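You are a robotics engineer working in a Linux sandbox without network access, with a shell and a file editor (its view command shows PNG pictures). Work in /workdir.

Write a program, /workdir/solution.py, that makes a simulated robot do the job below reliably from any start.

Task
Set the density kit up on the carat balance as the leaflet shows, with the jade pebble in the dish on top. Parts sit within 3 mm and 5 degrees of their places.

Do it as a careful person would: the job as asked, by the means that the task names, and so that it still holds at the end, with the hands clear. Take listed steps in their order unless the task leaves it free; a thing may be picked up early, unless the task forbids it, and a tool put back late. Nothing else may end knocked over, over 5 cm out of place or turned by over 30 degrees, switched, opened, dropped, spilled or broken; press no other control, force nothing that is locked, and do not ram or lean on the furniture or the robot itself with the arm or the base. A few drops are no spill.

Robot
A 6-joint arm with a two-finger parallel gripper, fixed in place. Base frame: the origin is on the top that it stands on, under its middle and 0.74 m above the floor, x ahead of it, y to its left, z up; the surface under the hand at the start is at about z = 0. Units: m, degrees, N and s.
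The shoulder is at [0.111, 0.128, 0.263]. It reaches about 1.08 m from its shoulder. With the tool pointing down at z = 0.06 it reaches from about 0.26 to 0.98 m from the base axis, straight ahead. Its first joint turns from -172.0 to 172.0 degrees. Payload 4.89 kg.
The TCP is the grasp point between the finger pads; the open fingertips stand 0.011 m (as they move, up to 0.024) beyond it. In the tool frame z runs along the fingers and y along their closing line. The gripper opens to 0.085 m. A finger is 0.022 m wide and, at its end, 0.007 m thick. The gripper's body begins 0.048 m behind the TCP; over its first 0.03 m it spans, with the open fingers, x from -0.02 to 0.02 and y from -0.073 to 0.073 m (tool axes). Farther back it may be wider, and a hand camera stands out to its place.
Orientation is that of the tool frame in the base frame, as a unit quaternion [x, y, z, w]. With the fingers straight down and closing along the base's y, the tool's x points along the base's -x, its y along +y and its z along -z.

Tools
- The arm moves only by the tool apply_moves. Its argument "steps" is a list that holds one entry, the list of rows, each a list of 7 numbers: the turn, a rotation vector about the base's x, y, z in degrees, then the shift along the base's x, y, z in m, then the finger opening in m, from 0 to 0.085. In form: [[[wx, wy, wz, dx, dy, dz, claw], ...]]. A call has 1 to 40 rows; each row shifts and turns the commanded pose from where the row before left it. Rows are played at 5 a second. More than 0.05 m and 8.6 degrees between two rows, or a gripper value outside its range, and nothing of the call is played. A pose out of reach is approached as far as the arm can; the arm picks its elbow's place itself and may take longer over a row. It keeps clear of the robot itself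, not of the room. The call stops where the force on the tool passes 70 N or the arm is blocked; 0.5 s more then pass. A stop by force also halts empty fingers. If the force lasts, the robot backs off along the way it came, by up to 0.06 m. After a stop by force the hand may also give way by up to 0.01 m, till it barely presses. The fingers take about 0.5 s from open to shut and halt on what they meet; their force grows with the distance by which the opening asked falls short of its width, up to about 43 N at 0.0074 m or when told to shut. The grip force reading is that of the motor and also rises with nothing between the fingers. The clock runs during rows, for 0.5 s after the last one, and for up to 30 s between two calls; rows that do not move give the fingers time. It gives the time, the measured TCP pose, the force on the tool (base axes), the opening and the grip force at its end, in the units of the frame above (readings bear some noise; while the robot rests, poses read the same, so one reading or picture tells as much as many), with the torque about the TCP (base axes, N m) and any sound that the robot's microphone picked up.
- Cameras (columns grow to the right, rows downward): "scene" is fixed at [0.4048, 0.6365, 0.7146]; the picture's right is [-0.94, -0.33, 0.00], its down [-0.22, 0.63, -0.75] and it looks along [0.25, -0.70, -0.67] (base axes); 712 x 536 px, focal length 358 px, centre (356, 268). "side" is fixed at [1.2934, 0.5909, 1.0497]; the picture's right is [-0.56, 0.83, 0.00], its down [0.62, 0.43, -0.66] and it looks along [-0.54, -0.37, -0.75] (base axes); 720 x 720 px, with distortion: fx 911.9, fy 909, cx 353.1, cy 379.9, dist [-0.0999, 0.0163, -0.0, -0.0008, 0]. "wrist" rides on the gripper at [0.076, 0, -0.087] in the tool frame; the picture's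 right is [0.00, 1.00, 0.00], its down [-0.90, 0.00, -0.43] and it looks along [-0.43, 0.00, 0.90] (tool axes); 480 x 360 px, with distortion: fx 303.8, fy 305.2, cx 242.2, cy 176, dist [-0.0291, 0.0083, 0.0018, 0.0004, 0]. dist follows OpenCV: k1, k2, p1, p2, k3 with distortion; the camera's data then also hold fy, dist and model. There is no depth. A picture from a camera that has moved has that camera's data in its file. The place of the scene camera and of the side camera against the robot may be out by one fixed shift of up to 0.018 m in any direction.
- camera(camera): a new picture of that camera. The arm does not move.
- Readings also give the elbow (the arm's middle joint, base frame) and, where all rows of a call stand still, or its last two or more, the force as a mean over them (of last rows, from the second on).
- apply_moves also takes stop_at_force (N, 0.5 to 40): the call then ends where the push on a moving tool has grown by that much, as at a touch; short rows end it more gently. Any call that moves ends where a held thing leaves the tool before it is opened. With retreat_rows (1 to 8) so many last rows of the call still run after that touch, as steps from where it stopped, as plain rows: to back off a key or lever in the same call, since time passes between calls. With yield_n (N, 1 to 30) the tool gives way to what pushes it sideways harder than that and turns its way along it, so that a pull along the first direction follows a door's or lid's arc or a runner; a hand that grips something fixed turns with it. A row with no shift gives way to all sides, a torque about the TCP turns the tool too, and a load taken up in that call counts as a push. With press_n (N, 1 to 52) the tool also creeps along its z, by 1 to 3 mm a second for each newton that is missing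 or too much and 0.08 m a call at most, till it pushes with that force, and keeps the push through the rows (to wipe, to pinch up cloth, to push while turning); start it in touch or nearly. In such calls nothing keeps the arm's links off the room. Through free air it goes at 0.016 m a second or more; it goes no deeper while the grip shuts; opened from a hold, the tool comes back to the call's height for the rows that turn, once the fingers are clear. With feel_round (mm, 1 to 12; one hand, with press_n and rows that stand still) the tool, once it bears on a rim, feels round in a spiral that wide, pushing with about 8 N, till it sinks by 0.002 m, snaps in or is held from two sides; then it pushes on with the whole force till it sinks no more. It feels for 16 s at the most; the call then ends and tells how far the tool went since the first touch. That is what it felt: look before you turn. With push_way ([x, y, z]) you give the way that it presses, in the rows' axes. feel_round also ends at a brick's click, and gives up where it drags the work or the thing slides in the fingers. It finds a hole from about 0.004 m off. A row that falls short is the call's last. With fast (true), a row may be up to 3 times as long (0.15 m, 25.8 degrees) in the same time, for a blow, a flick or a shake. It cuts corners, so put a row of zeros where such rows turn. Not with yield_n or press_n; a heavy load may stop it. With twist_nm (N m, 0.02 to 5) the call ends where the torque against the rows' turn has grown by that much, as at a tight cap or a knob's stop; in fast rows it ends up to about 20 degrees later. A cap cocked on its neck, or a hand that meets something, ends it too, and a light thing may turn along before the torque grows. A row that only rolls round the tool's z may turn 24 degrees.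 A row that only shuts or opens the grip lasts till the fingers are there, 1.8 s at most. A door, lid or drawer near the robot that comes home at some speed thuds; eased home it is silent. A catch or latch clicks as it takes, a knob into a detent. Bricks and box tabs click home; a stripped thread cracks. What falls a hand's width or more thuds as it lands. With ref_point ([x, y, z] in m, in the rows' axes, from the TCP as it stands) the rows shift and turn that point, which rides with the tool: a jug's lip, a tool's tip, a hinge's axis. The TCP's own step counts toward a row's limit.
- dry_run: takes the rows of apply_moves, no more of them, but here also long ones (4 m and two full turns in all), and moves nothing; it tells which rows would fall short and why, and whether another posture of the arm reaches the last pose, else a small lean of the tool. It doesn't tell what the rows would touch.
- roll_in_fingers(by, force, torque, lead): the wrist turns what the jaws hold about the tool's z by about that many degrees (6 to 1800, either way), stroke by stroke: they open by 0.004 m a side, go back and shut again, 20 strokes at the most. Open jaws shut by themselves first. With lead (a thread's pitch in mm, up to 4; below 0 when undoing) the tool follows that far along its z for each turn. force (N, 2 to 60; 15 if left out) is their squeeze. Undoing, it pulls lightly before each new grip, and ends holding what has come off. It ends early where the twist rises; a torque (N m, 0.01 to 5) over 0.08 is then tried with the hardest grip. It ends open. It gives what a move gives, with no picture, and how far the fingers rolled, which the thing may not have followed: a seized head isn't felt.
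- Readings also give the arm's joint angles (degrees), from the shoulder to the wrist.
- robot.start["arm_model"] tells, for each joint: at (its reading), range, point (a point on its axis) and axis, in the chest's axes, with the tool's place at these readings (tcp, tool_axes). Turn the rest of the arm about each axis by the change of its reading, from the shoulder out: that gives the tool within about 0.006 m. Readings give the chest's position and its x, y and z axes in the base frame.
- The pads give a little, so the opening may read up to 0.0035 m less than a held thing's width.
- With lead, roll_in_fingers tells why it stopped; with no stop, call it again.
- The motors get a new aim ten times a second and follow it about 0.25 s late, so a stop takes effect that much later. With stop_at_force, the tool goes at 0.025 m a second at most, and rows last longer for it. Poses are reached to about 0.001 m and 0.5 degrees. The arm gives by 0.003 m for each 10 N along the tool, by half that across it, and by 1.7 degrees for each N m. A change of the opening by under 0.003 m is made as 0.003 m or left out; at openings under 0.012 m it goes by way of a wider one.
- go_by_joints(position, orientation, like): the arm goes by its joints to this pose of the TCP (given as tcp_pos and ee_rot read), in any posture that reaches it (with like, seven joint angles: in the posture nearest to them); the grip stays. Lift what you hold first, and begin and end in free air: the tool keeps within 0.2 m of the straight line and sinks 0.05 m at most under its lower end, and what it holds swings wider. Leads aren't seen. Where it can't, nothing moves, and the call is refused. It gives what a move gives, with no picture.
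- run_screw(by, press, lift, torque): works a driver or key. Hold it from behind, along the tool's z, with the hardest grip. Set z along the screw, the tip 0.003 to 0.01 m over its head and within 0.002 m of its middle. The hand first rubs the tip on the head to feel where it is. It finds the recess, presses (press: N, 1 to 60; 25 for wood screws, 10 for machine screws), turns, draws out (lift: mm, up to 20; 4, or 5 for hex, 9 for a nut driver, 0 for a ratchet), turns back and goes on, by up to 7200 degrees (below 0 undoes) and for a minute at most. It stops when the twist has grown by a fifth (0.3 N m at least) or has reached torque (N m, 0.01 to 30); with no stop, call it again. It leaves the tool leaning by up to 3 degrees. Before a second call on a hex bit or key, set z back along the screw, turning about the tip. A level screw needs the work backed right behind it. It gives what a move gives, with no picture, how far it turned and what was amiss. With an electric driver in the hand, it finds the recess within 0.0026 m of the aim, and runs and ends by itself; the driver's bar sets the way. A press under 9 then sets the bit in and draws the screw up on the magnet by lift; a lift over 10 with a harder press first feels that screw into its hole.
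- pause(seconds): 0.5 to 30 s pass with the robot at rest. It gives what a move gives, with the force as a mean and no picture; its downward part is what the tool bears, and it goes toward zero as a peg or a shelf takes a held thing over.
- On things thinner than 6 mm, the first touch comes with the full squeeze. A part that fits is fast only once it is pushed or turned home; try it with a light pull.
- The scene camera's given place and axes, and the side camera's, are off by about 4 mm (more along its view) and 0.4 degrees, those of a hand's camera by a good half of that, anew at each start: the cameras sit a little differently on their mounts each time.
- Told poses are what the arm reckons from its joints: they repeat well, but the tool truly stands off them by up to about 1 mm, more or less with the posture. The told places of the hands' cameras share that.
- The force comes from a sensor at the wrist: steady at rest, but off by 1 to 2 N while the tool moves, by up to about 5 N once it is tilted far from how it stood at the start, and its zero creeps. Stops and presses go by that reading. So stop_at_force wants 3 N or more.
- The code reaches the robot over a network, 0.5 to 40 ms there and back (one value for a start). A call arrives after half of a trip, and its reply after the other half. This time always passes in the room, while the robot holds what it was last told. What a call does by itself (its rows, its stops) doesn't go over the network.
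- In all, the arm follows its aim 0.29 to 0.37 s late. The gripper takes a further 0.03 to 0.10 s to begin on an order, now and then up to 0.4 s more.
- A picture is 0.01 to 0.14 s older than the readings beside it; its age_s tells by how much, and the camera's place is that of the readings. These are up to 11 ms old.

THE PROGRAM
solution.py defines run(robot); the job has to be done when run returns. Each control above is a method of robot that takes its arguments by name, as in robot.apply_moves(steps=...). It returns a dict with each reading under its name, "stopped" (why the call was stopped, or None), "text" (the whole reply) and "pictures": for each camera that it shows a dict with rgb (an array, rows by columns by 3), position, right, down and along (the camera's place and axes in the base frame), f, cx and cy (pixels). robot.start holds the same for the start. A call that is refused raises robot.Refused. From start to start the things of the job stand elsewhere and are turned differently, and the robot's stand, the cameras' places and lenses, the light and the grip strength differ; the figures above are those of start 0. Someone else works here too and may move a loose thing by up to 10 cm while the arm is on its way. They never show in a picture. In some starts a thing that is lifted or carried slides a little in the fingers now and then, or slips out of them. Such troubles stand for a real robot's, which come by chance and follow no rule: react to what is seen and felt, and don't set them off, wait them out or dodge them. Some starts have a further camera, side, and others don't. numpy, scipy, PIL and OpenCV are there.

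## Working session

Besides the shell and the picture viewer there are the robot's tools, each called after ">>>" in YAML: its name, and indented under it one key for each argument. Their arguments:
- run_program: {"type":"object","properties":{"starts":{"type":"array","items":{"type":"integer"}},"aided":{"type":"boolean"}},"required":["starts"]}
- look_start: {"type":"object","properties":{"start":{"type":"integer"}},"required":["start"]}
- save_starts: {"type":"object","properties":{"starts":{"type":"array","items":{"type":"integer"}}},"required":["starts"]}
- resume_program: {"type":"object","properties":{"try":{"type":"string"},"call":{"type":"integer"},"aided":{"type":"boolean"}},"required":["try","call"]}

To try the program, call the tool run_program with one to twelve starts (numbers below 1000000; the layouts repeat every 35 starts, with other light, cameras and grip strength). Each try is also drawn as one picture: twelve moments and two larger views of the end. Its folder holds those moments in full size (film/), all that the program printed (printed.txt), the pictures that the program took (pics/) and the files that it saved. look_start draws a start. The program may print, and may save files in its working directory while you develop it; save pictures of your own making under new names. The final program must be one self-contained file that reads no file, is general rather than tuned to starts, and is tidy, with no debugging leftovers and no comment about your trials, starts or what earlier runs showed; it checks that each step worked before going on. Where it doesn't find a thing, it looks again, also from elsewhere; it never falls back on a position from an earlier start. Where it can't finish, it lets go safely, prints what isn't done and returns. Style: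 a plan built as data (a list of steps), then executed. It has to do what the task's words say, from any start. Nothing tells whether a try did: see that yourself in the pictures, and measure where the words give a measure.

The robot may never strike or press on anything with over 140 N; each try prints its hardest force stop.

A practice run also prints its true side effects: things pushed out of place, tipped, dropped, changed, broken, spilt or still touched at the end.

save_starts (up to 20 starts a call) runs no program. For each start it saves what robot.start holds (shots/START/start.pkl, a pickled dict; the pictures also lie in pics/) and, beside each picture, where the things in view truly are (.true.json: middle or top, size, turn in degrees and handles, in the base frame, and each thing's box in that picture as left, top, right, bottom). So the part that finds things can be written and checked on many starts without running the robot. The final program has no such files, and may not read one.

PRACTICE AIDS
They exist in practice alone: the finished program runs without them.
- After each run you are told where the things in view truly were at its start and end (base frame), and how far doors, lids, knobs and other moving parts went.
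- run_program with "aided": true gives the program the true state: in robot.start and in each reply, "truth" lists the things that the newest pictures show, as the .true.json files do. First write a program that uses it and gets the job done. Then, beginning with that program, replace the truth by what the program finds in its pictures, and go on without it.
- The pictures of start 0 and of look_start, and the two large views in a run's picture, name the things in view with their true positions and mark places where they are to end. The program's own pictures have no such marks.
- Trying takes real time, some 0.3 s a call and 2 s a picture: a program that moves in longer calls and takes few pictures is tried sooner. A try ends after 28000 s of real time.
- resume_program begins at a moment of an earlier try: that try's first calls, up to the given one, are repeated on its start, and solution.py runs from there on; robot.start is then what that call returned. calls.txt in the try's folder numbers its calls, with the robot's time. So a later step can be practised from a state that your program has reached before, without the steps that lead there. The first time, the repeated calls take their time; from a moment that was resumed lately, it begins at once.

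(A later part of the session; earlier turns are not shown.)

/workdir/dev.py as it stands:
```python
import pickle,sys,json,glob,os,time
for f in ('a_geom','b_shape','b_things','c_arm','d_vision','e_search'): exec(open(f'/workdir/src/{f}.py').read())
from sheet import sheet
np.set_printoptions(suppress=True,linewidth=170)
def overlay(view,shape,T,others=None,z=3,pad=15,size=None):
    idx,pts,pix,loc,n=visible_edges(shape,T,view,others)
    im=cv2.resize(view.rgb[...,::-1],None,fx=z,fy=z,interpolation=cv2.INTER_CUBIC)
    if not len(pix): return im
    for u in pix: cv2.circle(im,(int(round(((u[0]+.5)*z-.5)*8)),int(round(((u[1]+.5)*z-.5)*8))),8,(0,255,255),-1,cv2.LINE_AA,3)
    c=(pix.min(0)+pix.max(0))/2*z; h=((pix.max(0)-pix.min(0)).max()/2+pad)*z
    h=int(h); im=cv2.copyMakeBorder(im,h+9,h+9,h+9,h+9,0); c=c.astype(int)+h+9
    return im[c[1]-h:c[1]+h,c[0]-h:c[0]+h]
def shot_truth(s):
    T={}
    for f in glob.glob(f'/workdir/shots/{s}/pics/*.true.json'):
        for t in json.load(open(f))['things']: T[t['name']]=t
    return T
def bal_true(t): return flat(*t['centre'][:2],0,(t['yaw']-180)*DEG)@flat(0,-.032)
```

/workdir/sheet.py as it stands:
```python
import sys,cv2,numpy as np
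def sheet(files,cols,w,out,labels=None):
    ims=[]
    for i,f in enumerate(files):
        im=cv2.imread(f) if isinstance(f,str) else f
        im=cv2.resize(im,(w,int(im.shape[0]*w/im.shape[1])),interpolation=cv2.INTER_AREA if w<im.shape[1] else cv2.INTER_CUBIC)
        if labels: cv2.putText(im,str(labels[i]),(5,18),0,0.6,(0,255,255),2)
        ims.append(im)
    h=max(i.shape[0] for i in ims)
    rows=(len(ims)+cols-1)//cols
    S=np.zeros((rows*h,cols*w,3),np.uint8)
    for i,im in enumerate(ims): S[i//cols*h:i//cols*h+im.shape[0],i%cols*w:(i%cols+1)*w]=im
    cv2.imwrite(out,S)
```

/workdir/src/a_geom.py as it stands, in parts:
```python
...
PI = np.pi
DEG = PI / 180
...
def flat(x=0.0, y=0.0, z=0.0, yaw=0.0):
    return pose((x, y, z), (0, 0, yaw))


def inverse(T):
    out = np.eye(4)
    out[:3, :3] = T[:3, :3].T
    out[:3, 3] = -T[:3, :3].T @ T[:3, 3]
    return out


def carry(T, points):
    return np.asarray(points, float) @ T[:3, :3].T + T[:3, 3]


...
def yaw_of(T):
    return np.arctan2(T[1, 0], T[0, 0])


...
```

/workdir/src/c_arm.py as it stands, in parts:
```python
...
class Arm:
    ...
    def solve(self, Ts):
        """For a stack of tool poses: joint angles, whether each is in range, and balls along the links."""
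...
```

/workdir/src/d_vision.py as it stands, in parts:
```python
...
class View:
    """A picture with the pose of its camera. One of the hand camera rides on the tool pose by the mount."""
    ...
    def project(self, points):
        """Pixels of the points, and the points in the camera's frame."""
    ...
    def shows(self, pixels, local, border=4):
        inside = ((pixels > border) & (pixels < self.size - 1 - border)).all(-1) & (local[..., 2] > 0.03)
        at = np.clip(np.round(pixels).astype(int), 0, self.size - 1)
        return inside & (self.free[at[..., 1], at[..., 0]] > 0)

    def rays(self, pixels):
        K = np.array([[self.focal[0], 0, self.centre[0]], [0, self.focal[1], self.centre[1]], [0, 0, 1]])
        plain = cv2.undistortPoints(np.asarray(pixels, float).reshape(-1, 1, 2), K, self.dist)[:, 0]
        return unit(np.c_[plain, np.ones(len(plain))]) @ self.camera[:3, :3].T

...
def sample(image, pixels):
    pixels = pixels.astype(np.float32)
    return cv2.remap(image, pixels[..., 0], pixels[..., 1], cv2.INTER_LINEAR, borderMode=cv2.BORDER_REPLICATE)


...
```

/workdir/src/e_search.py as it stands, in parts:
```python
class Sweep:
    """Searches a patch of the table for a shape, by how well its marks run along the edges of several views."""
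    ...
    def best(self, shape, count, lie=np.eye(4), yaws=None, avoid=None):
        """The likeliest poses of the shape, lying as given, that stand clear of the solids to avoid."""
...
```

View /workdir/v/s1.png

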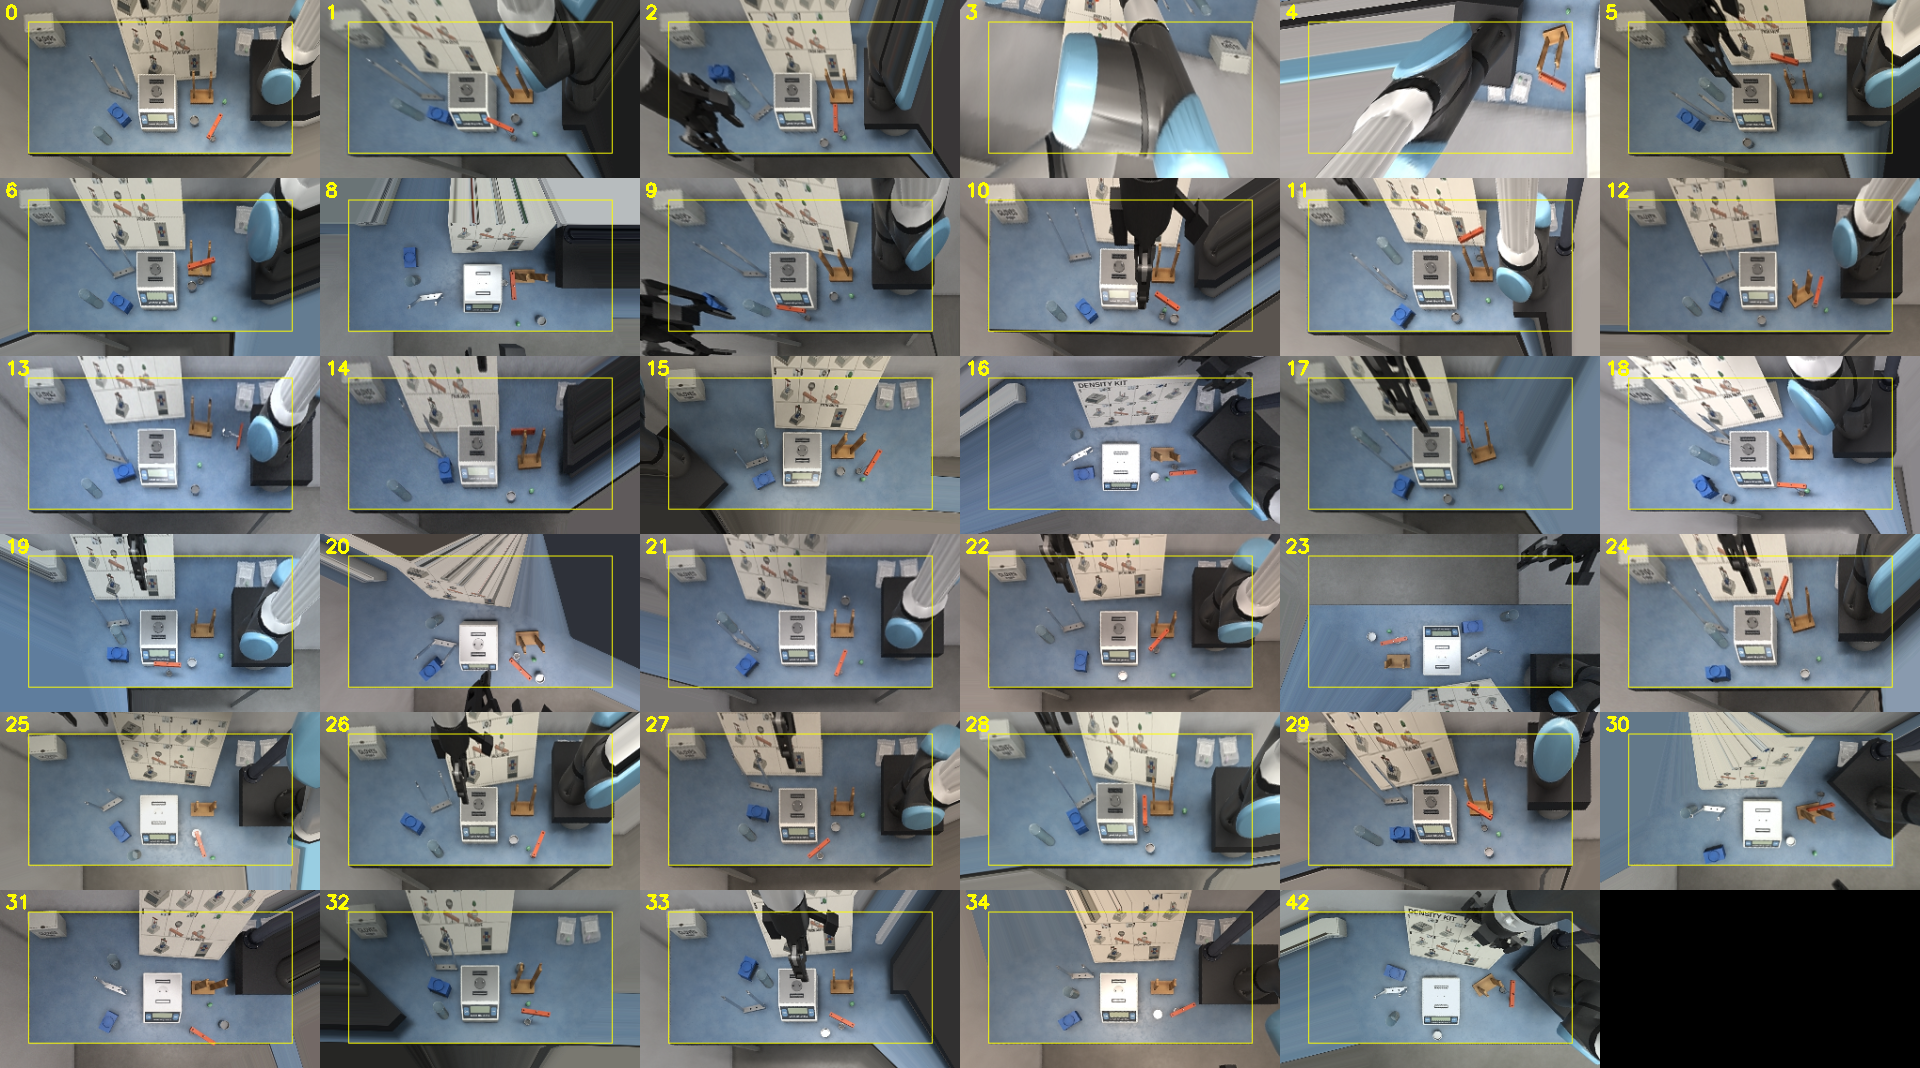

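```bash
cd /workdir; python3 - <<'E'
from dev import *
obs={'L':[(0,(235,83)),(13,(123,110))],'R':[(0,(648,130)),(13,(456,110)),(15,(604,105))],'ductRbottom':[(0,(204,96)),(13,(85,123))],'sign':[(0,(366,39)),(13,(238,57))],'ducttop':[(0,(201,63)),(13,(81,91))]}
for k,o in obs.items():
    A=np.zeros((3,3));b=np.zeros(3)
    for s,u in o:
        v=View(pickle.load(open(f'shots/{s}/start.pkl','rb'))['pictures']['scene']); v.tool=inverse(bal_true(shot_truth(s)['carat balance']))@v.tool
        d=v.rays([u])[0];M=np.eye(3)-np.outer(d,d);A+=M;b+=M@v.eye
    print(k,np.linalg.solve(A,b).round(3))
E
python3 - <<'E'
s=open('/workdir/src/e_search.py').read()
s+='''

def balance_likeness(T, view):
    """How well brightness and blueness round pose T follow the balance: white case, dark panel, blue top round it."""
    panel = [(x, 0.0962 + 0.053 * share, 0.058 - 0.0284 * share, light, blue)
             for x, share, light, blue in [(x, 0.35, 0.6, -0.3) for x in np.linspace(-0.035, 0.035, 6)]
             + [(x, share, 0.15, 0.3) for x in np.linspace(-0.07, 0.07, 10) for share in (0.75, 0.9)]
             + [(x, 0.35, 0.45, 1.3) for x in (-0.07, -0.063, 0.063, 0.07)]]
    top = [(x, y, PLATE_TOP, 0.85, 0) for x in np.linspace(-0.07, 0.07, 5) for y in (-0.075, 0.072, 0.087)]
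    top += [(x, y, PLATE_TOP, 0.85, 0) for x in (-0.07, 0.07) for y in (-0.04, 0, 0.04)]
    slots = [(x, y, 0.065, 0.35, 0) for x in (-0.02, 0, 0.02) for y in (-0.053, -0.041, 0.041, 0.053)]
    table = [(x, y, 0, 0.45, 1) for x in (-0.15, 0.15) for y in np.linspace(0, 0.16, 5)]
    table += [(x, 0.21, 0, 0.45, 1) for x in np.linspace(-0.09, 0.09, 5)]
    spots = np.array(panel + top + slots + table)
    pixels, local = view.project(carry(T, spots[:, :3]))
    shown = view.shows(pixels, local)
    if shown.mean() < 0.6:
        return 0.0
    colour = sample(view.rgb, pixels[None, shown])[0].astype(float)
    seen = colour.mean(1), (colour[:, 2] - colour[:, 0]) / (colour.sum(1) + 60)
    return np.mean([np.nan_to_num(np.corrcoef(seen[k], spots[shown, 3 + k])[0, 1]) for k in (0, 1)])


def spot_balance(view):
    """Poses at which one far view may show the balance, with a score, the best first."""
    shape = SHAPES[BALANCE]
    guesses = Sweep([view], np.eye(4), (-1.0, 1.0), (-1.0, 1.0), 0.008).best(shape, 300)
    guesses += [T @ flat(yaw=PI) for T in guesses]
    guesses.sort(key=lambda T: -balance_likeness(T, view))
    fits = [fit(shape, T, [view], RESTING * (1, 1, 20, 1, 1, 1), (4, 3, 2, 2, 1.5)) for T in guesses[:12]]
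    return sorted(((f.support * balance_likeness(f.pose, view), f.pose) for f in fits), key=lambda pair: -pair[0])
'''
open('/workdir/src/e_search.py','w').write(s)
E
cat > t_scene.py <<'E'
from dev import *
for s in sorted(int(x) for x in os.listdir('shots')):
    d=pickle.load(open(f'shots/{s}/start.pkl','rb')); tr=shot_truth(s)
    v=View(d['pictures']['scene']); t0=time.time()
    F=spot_balance(v); T=F[0][1]
    e=''
    if 'carat balance' in tr:
        X=inverse(bal_true(tr['carat balance']))@T; e=f'err {np.hypot(*X[:2,3])*1000:.0f} {yaw_of(X)/DEG:.1f}'
    o=[f for f,X in F if np.linalg.norm((inverse(T)@X-np.eye(4))[:3])>.15]
    print(s,'%.2f/%.2f'%(F[0][0],o[0] if o else 0),round(yaw_of(T)/DEG),e,end=' | ',flush=True)
E
time python3 t_scene.py;  python3 -c "
from sheet import *
a=[3,4]
sheet([f'shots/{s}/pics/000_scene.png' for s in a],2,500,'v/s1.png',a)"
```

```text
L [ 0.614 -0.432  0.381]
R [-0.587 -0.447  0.371]
ductRbottom [ 0.624 -0.268  0.389]
sign [ 0.094 -0.228  0.565]
ducttop [ 0.493 -0.152  0.506]
0 0.61/0.18 0 err 12 0.0 | 1 0.50/0.11 0  | 2 0.60/0.20 0  | 3 0.16/0.15 10 err 300 10.1 | 4 0.38/0.19 0 err 11 -0.1 | 5 0.60/0.15 0 err 9 -0.3 | 6 0.62/0.25 -1  | 8 0.76/0.41 -90 err 8 0.0 | 9 0.56/0.18 0 err 6 -0.2 | 10 0.46/0.12 0 err 10 0.3 | 11 0.56/0.22 0 err 15 -0.1 | 12 0.56/0.24 0 err 17 -0.1 | 13 0.46/0.42 0 err 9 0.0 | 14 0.39/0.26 0 err 13 -0.0 | 15 0.34/0.16 135 err 20 0.3 | 16 0.66/0.38 -45  | 17 0.51/0.17 0 err 10 0.2 | 18 0.60/0.16 0 err 4 0.2 | 19 0.54/0.33 0 err 14 0.1 | 20 0.63/0.36 -45 err 6 -0.2 | 21 0.69/0.17 0 err 6 -0.2 | 22 0.64/0.40 0 err 10 0.2 | 23 0.47/0.30 -90  | 24 0.59/0.19 1 err 5 0.5 | 25 0.68/0.36 -90 err 10 0.1 | 26 0.62/0.22 0 err 4 -0.0 | 27 0.53/0.38 0 err 11 0.5 | 28 0.52/0.17 -1 err 5 -0.6 | 29 0.57/0.17 0 err 4 0.1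 | 30 0.60/0.33 -45 err 14 0.4 | 31 0.75/0.38 -90  | 32 0.60/0.31 135  | 33 0.53/0.31 0 err 6 0.1 | 34 0.69/0.40 -90  | 42 0.62/0.30 -45 err 10 -0.2 | 
real	1m26.704s
user	1m23.392s
sys	0m0.474s
```

View /workdir/v/s1.png

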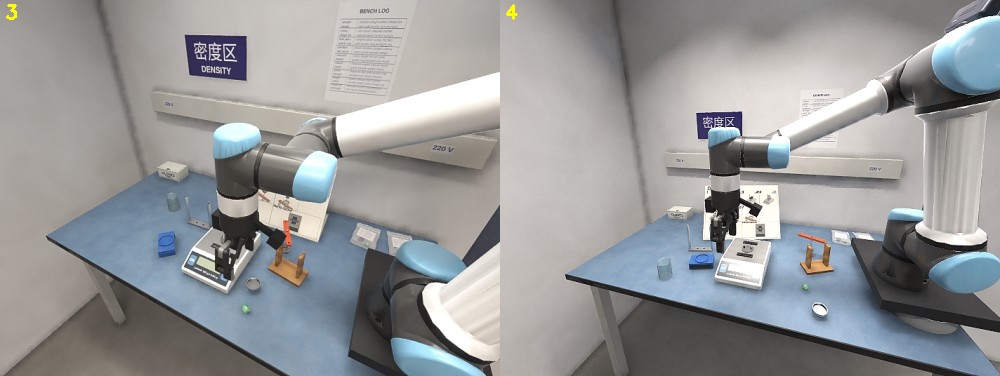

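```bash
cd /workdir && ls -la . src && cat src/a_geom.py src/b_shape.py src/b_things.py
```

```text
.:
total 128
drwxr-xr-x  8 agent agent  4096 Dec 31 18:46 .
drwxr-xr-x 22 root  root   4096 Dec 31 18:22 ..
-rw-r--r--  1 agent agent  1030 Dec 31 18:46 dev.py
-rw-r--r--  1 agent agent  5862 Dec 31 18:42 dims.py
-rw-r--r--  1 agent agent  1260 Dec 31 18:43 dims2.py
-rw-r--r--  1 agent agent  2812 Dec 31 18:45 dims3.py
-rw-r--r--  1 agent agent  1261 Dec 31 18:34 g.py
drwxr-xr-x  2 agent agent  4096 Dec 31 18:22 pics
drwxr-xr-x  6 agent agent  4096 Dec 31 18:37 runs
-rw-r--r--  1 agent agent   619 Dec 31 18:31 sheet.py
drwxr-xr-x 37 agent agent  4096 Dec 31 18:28 shots
-rw-r--r--  1 agent agent 17607 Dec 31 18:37 solution.py
drwxr-xr-x  2 agent agent  4096 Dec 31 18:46 src
drwxr-xr-x  3 agent agent  4096 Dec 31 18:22 start0
-rw-r--r--  1 agent agent   666 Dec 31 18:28 summ.py
-rw-r--r--  1 agent agent 29969 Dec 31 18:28 summ.txt
-rw-r--r--  1 agent agent   548 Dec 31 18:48 t_scene.py
-rw-r--r--  1 agent agent   687 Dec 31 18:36 tri.py
drwxr-xr-x  2 agent agent  4096 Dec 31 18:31 v

src:
total 60
drwxr-xr-x 2 agent agent 4096 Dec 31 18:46 .
drwxr-xr-x 8 agent agent 4096 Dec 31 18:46 ..
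-rw-r--r-- 1 agent agent 5547 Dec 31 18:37 a_geom.py
-rw-r--r-- 1 agent agent 2489 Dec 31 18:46 b_shape.py
-rw-r--r-- 1 agent agent 6250 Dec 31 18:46 b_things.py
-rw-r--r-- 1 agent agent 8736 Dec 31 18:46 c_arm.py
-rw-r--r-- 1 agent agent 7941 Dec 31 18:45 d_vision.py
-rw-r--r-- 1 agent agent 6048 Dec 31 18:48 e_search.py
-rw-r--r-- 1 agent agent 3327 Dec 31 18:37 x_collect.py
"""Sets the density kit up on the carat balance, as its leaflet shows.

Every part is found by fitting the edges of a small 3D model to pictures of the
hand camera. Grips and paths are picked against the same models, and each part
is measured in the fingers before it is seated and on the balance afterwards.
"""
import itertools
from dataclasses import dataclass, field

import cv2
import numpy as np
from scipy import ndimage
from scipy.spatial.transform import Rotation

PI = np.pi
DEG = PI / 180
MM = 0.001
UP = np.array([0.0, 0.0, 1.0])


class Trouble(Exception):
    """A step did not work out; the message says what was seen or felt."""


# ---------------------------------------------------------------- poses

def pose(position=(0, 0, 0), turn=(0, 0, 0)):
    """A 4x4 pose from a position and a rotation vector."""
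    T = np.eye(4)
    T[:3, :3] = cv2.Rodrigues(np.array(turn, float))[0]
    T[:3, 3] = position
    return T


def flat(x=0.0, y=0.0, z=0.0, yaw=0.0):
    return pose((x, y, z), (0, 0, yaw))


def inverse(T):
    out = np.eye(4)
    out[:3, :3] = T[:3, :3].T
    out[:3, 3] = -T[:3, :3].T @ T[:3, 3]
    return out


def carry(T, points):
    return np.asarray(points, float) @ T[:3, :3].T + T[:3, 3]


def shifted(T, shift):
    out = T.copy()
    out[:3, 3] += shift
    return out


def rotvec(R):
    return Rotation.from_matrix(R[:3, :3]).as_rotvec()


def yaw_of(T):
    return np.arctan2(T[1, 0], T[0, 0])


def tilt_of(T):
    return np.arccos(np.clip(T[2, 2], -1, 1))


def wrap(angle):
    return (angle + PI) % (2 * PI) - PI


def unit(v):
    return v / np.maximum(np.linalg.norm(v, axis=-1, keepdims=True), 1e-12)


def between(A, B, share):
    out = pose(turn=share * rotvec(B[:3, :3] @ A[:3, :3].T)) @ A
    out[:3, 3] = A[:3, 3] + share * (B[:3, 3] - A[:3, 3])
    return out


TOOL_DOWN = np.diag([-1.0, 1.0, -1.0, 1.0])


def tool_pose(position, yaw, pitch=0.0, roll=0.0):
    """The tool pointing down, turned by yaw; a pitch below 0 swings the fingers away from the camera."""
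    return flat(*position, yaw) @ pose(turn=(0, pitch, 0)) @ pose(turn=(roll, 0, 0)) @ TOOL_DOWN


# ---------------------------------------------------------------- shapes

def box(x, y, z, frame=np.eye(4)):
    """A solid box from its three ranges: (pose, half sizes, is round)."""
    spans = np.array([x, y, z], float)
    return frame @ pose(spans.mean(1)), np.abs(spans[:, 1] - spans[:, 0]) / 2, False


def rod(x, y, z, radius):
    """A solid upright cylinder."""
    return pose((x, y, np.mean(z))), np.array([radius, radius, abs(z[1] - z[0]) / 2]), True


def span(half, middle=0.0):
    return middle - half, middle + half


class Solids:
    """Boxes and cylinders packed for distance and line-of-sight tests."""

    def __init__(self, solids):
        self.count = len(solids)
        self.axes = np.array([s[0][:3, :3] for s in solids]).reshape(-1, 3, 3)
        self.centre = np.array([s[0][:3, 3] for s in solids]).reshape(-1, 3)
        self.half = np.array([s[1] for s in solids]).reshape(-1, 3)
        self.round = np.array([s[2] for s in solids], bool)

    def _local(self, points):
        every = points @ self.axes.transpose(1, 0, 2).reshape(3, -1)
        return every.reshape(len(points), -1, 3) - np.einsum('kij,ki->kj', self.axes, self.centre)

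    def distance(self, points):
        if not self.count:
            return np.full(len(points), 1.0)
        local = self._local(points)
        q = np.abs(local) - self.half
        q[:, self.round, 0] = np.hypot(local[:, self.round, 0], local[:, self.round, 1]) - self.half[self.round, 0]
        q[:, self.round, 1] = -1.0
        outside = np.maximum(q, 0)
        return (np.sqrt(np.einsum('nki,nki->nk', outside, outside)) + np.minimum(q.max(2), 0)).min(1)

    def hide(self, eye, points, shrink=0.3 * MM):
        """Which points have a solid between them and the eye."""
        if not self.count or not len(points):
            return np.zeros(len(points), bool)
        start = self._local(eye[None])
        way = self._local(points) - start
        way[np.abs(way) < 1e-9] = 1e-9
        half = self.half - shrink
        one, two = (-half - start) / way, (half - start) / way
        enter, leave = np.minimum(one, two).max(2), np.maximum(one, two).min(2)
        a = (way[..., :2] ** 2).sum(2)
        b = (way[..., :2] * start[..., :2]).sum(2)
        root = b * b - a * ((start[..., :2] ** 2).sum(2) - half[:, 0] ** 2)
        reach = np.sqrt(np.maximum(root, 0))
        enter = np.where(self.round, np.maximum(enter, (-b - reach) / a), enter)
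        leave = np.where(self.round, np.minimum(leave, (-b + reach) / a), leave)
        return ((enter < leave) & (enter < 1) & (leave > 0)).any(1)


def placed(solids, T):
    return [(T @ S, half, is_round) for S, half, is_round in solids]


def balls_in(solids):
    """Balls (x, y, z, radius) that fill the solids."""
    balls = []
    for S, half, is_round in solids:
        radius = min(half.min(), 0.01)
        step = max(1.3 * radius, 0.008)
        ticks = [np.linspace(radius - h, h - radius, 1 + int(np.ceil(2 * (h - radius) / step))) for h in half]
        if is_round:
            rim = half[0] - radius
            turns = np.linspace(0, 2 * PI, max(1, int(np.ceil(2 * PI * rim / step))), endpoint=False)
            grid = [(rim * np.cos(a), rim * np.sin(a), z) for a in turns for z in ticks[2]]
        else:
            grid = list(itertools.product(*ticks))
        balls.append(np.c_[carry(S, grid), np.full(len(grid), radius)])
    return np.vstack(balls)


def stroke(start, end, step=0.003):
    """Points and tangents along a straight edge."""
    start, end = np.array(start, float), np.array(end, float)
    count = max(1, round(np.linalg.norm(end - start) / step + 0.01))
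    shares = (np.arange(count)[:, None] + 0.5) / count
    return np.c_[start + shares * (end - start), np.tile(unit(end - start), (count, 1))]


def loop(corners, step=0.003):
    return np.vstack([stroke(a, b, step) for a, b in zip(corners, corners[1:] + corners[:1])])


def oblong(x, y, z, step=0.003):
    return loop([(x[0], y[0], z), (x[1], y[0], z), (x[1], y[1], z), (x[0], y[1], z)], step)


def uprights(x, y, z, step=0.003):
    return np.vstack([stroke((a, b, z[0]), (a, b, z[1]), step) for a in x for b in y])


def ring(x, y, z, radius, count=48):
    a = (np.arange(count) + 0.5) * 2 * PI / count
    return np.c_[x + radius * np.cos(a), y + radius * np.sin(a), z + 0 * a, -np.sin(a), np.cos(a), 0 * a]


def tube(x, y, z, radius, count=4):
    """Rows (x, y, z, radius) along an upright round wall, whose outline depends on the eye."""
    shares = (np.arange(count) + 0.5) / count
    radius = np.broadcast_to(radius, 2)
    return np.c_[np.tile((x, y), (count, 1)), np.interp(shares, (0, 1), z), np.interp(shares, (0, 1), radius)]


class Shape:
    """A thing in its own frame: solids to keep clear of, and the edges that a camera sees of it.

    marks are the edges to search for from afar; period is the turn after which it looks the same, 0 if round.
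    """

    def __init__(self, solids, edges, marks, tubes=(), opaque=None, period=PI):
        self.solids, self.period, self.marks = solids, period, np.vstack(marks)
        self.blockers = solids if opaque is None else opaque
        self.opaque = Solids(self.blockers)
        self.balls = balls_in(solids)
        self.edges = np.vstack(edges)
        self.tubes = np.vstack([np.zeros((0, 4)), *tubes])

    def outline(self, eye):
        """Edge points and their tangents, for an eye in the thing's frame."""
        axis, radius = self.tubes[:, :3], self.tubes[:, 3:]
        toward = (eye - axis) * (1, 1, 0)
        ratio = np.minimum(radius / np.maximum(np.linalg.norm(toward, axis=1, keepdims=True), 1e-6), 1)
        toward = unit(toward)
        sides = [axis + radius * (ratio * toward + s * np.sqrt(1 - ratio ** 2) * np.cross(UP, toward)) for s in (1, -1)]
        return np.vstack([self.edges[:, :3], *sides]), np.vstack([self.edges[:, 3:], np.tile(UP, (2 * len(axis), 1))])


PLATE_TOP, PAN_TOP, POST_TOP, DECK_TOP, BAR_UNDER, BAR_TOP, DISH_FLOOR = 0.062, 0.066, 0.13, 0.0305, 0.088, 0.098, 0.015
SIDES = (1, -1)


def balance_shape():
    """Origin under the pan's middle; x runs along the pan's two pins and y toward the display."""
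    def panel(x, shares, step):
        y, z = np.interp(shares, (0, 1), (0.0962, 0.1491)), np.interp(shares, (0, 1), (0.058, 0.0296))
        return loop([(-x, y[0], z[0]), (x, y[0], z[0]), (x, y[1], z[1]), (-x, y[1], z[1])], step)

    slope = pose((0, 0.09, PLATE_TOP), (-28.2 * DEG, 0, 0))
    solids = [box(span(0.092), span(0.09), (0, PLATE_TOP)), box(span(0.092), (0.09, 0.155), (0, 0.027)),
              box(span(0.092), (0, 0.073), (-0.028, -0.0005), slope), rod(0, 0, (PLATE_TOP, PAN_TOP), 0.026)]
    solids += [rod(s * 0.016, 0, (PAN_TOP, 0.079), 0.004) for s in SIDES]
    edges = [ring(0, 0, PAN_TOP, 0.0258), oblong(span(0.0847), span(0.0818), PLATE_TOP, 0.008),
             panel(0.084, (0, 1), 0.008), panel(0.047, (0.12, 0.564), 0.008)]
    edges += [ring(s * 0.016, 0, 0.079, 0.0028, 12) for s in SIDES]
    marks = [panel(0.084, (0, 1), 0.012), panel(0.047, (0.12, 0.564), 0.012),
             loop([(-0.091, 0.09, 0.058), (-0.091, -0.089, 0.058), (0.091, -0.089, 0.058), (0.091, 0.09, 0.058)], 0.02)[:27]]
    walls = []
    for y in (0.047, -0.047):
        edges += [oblong(span(a), span(b, y), z) for a, b in ((0.0339, 0.008), (0.0296, 0.0035)) for z in (PLATE_TOP, 0.068)]
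        marks += [oblong(span(0.033), span(0.007, y), 0.065, 0.008)]
        walls += [box(span(0.0339), (y + s * 0.0035, y + s * 0.008), (PLATE_TOP, 0.068)) for s in SIDES]
        walls += [box((s * 0.0296, s * 0.0339), span(0.008, y), (PLATE_TOP, 0.068)) for s in SIDES]
    tubes = [tube(s * 0.016, 0, (PAN_TOP, 0.078), 0.004) for s in SIDES]
    return Shape(solids, edges, marks, tubes, solids + walls, 2 * PI)


def frame_shape():
    """A bar along x with two holes, and at each end a post with a pin on top."""
    x, y = span(0.0578), span(0.013)
    solids = [box(x, y, (0, 0.01))]
    edges = [oblong(x, y, 0.01), oblong(x, y, 0)]
    marks = [oblong(x, y, 0.01, 0.006)]
    for s in SIDES:
        x, y = span(0.0039, s * 0.0538), span(0.0067)
        solids += [box(x, y, (0.01, POST_TOP)), rod(s * 0.0538, 0, (POST_TOP, 0.144), 0.003)]
        edges += [uprights(x, y, (0.01, POST_TOP), 0.005), oblong(x, y, POST_TOP, 0.002), ring(s * 0.016, 0, 0.01, 0.0043, 16)]
        marks += [uprights((s * 0.0538,), span(0.004), (0.02, 0.14), 0.012)]
    tubes = [tube(s * 0.0538, 0, (POST_TOP, 0.142), 0.0029, 5) for s in SIDES]
    return Shape(solids, edges, marks, tubes)


def bridge_shape():
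    """A deck along y on two thin legs, with a ring on top."""
    x, y = span(0.0288), span(0.0497)
    solids = [box(x, y, (0.0223, DECK_TOP))] + [box(x, (s * 0.0443, s * 0.0497), (0, 0.024)) for s in SIDES]
    edges = [oblong(x, y, DECK_TOP)] + [ring(0, 0, z, r) for z in (DECK_TOP, 0.0358) for r in (0.0287, 0.0268)]
    for s in SIDES:
        leg = (s * 0.0443, s * 0.0497)
        edges += [uprights(x, leg, (0, 0.0223)), oblong(x, leg, 0), stroke((s * x[1], -0.044, 0.0223), (s * x[1], 0.044, 0.0223))]
    wall = [box((0.0268, 0.0285), span(0.0036), (0.029, 0.0358), flat(yaw=a)) for a in np.arange(24) * PI / 12]
    marks = [oblong(x, y, DECK_TOP, 0.006), ring(0, 0, 0.033, 0.0275, 24)]
    return Shape(solids + [rod(0, 0, (DECK_TOP, 0.036), 0.029)], edges, marks, opaque=solids + wall)


def cup_shape():
    edges = [ring(0, 0, 0.0695, 0.0259, 64), ring(0, 0, 0.0003, 0.0248)]
    marks = [ring(0, 0, 0.0695, 0.0255, 40), ring(0, 0, 0, 0.0248, 40)]
    return Shape([rod(0, 0, (0, 0.07), 0.026)], edges, marks, [tube(0, 0, (0, 0.0695), (0.0248, 0.0254), 20)],
                 [rod(0, 0, (0, 0.02), 0.0248)], 0)


def hanger_shape():
    """A bar along x with a pin on top, and below it a basket on two wires."""
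    x, y = span(0.0616), span(0.0088)
    opaque = [box(x, y, (BAR_UNDER + 0.0003, BAR_TOP)), rod(0, 0, (BAR_TOP, 0.106), 0.003), rod(0, 0, (0, 0.0084), 0.016)]
    wires = [box(span(0.016), span(0.0015), (0.008, 0.04)), box(span(0.003), span(0.0015), (0.04, BAR_UNDER))]
    bar = [oblong(x, y, BAR_UNDER + 0.0003), oblong(x, y, BAR_TOP - 0.0002)]
    edges = bar + [uprights(x, y, (BAR_UNDER, BAR_TOP), 0.002), ring(0, 0, 0.0084, 0.016, 32), ring(0, 0, 0, 0.016, 32),
                   ring(0, 0, 0.0084, 0.0137, 32)] + [ring(s * 0.0538, 0, BAR_TOP - 0.0002, 0.0035, 16) for s in SIDES]
    return Shape(opaque + wires, edges, bar, [tube(0, 0, (BAR_TOP, 0.105), 0.003)], opaque)


def dish_shape():
    solids = [rod(0, 0, (0.0129, 0.021), 0.023), rod(0, 0, (0, 0.013), 0.016)]
    edges = [ring(0, 0, 0.0209, 0.0229), ring(0, 0, 0.0209, 0.021), ring(0, 0, 0.0129, 0.0229)]
    return Shape(solids, edges, [ring(0, 0, 0.02, 0.022, 40)], [tube(0, 0, (0.0129, 0.0209), 0.0229)], period=0)


def pebble_shape():
    outline = [ring(0, 0, 0.008, 0.011, 16)]
    return Shape([rod(0, 0, (0, 0.017), 0.012)], outline, outline, period=0)


def rest_shape():
    x, y = span(0.0594), span(0.0345)
    solids = [box(x, y, (0, 0.012))] + [box(span(0.005, s * 0.04), span(0.016), (0.012, 0.111)) for s in SIDES]
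    edges = [oblong(x, y, 0.012, 0.005)] + [uprights(span(0.0046, s * 0.04), span(0.0156), (0.012, 0.11), 0.012) for s in SIDES]
    return Shape(solids, edges, edges)


def leaflet_shape():
    """Origin in the middle of the card's foot; the card leans back toward -y."""
    lean = pose((0, 0, 0.003), (30.2 * DEG, 0, 0))
    corners = carry(lean, [(-0.2105, 0, 0), (0.2105, 0, 0), (0.2105, 0, 0.303), (-0.2105, 0, 0.303)])
    card = box(span(0.2105), (-0.004, -0.0005), (0, 0.303), lean)
    solids = [card, box(span(0.2105), (-0.195, -0.1), (0, 0.16))]
    return Shape(solids, [loop(list(corners), 0.01)], [loop(list(corners), 0.02)], opaque=[card], period=2 * PI)


BALANCE, LEAFLET, REST = 'balance', 'leaflet', 'hanger rest'
FRAME, BRIDGE, CUP, HANGER, DISH, PEBBLE = 'frame', 'bridge', 'cup', 'hanger', 'dish', 'pebble'
SHAPES = {BALANCE: balance_shape(), LEAFLET: leaflet_shape(), REST: rest_shape(), FRAME: frame_shape(),
          BRIDGE: bridge_shape(), CUP: cup_shape(), HANGER: hanger_shape(), DISH: dish_shape(), PEBBLE: pebble_shape()}
```

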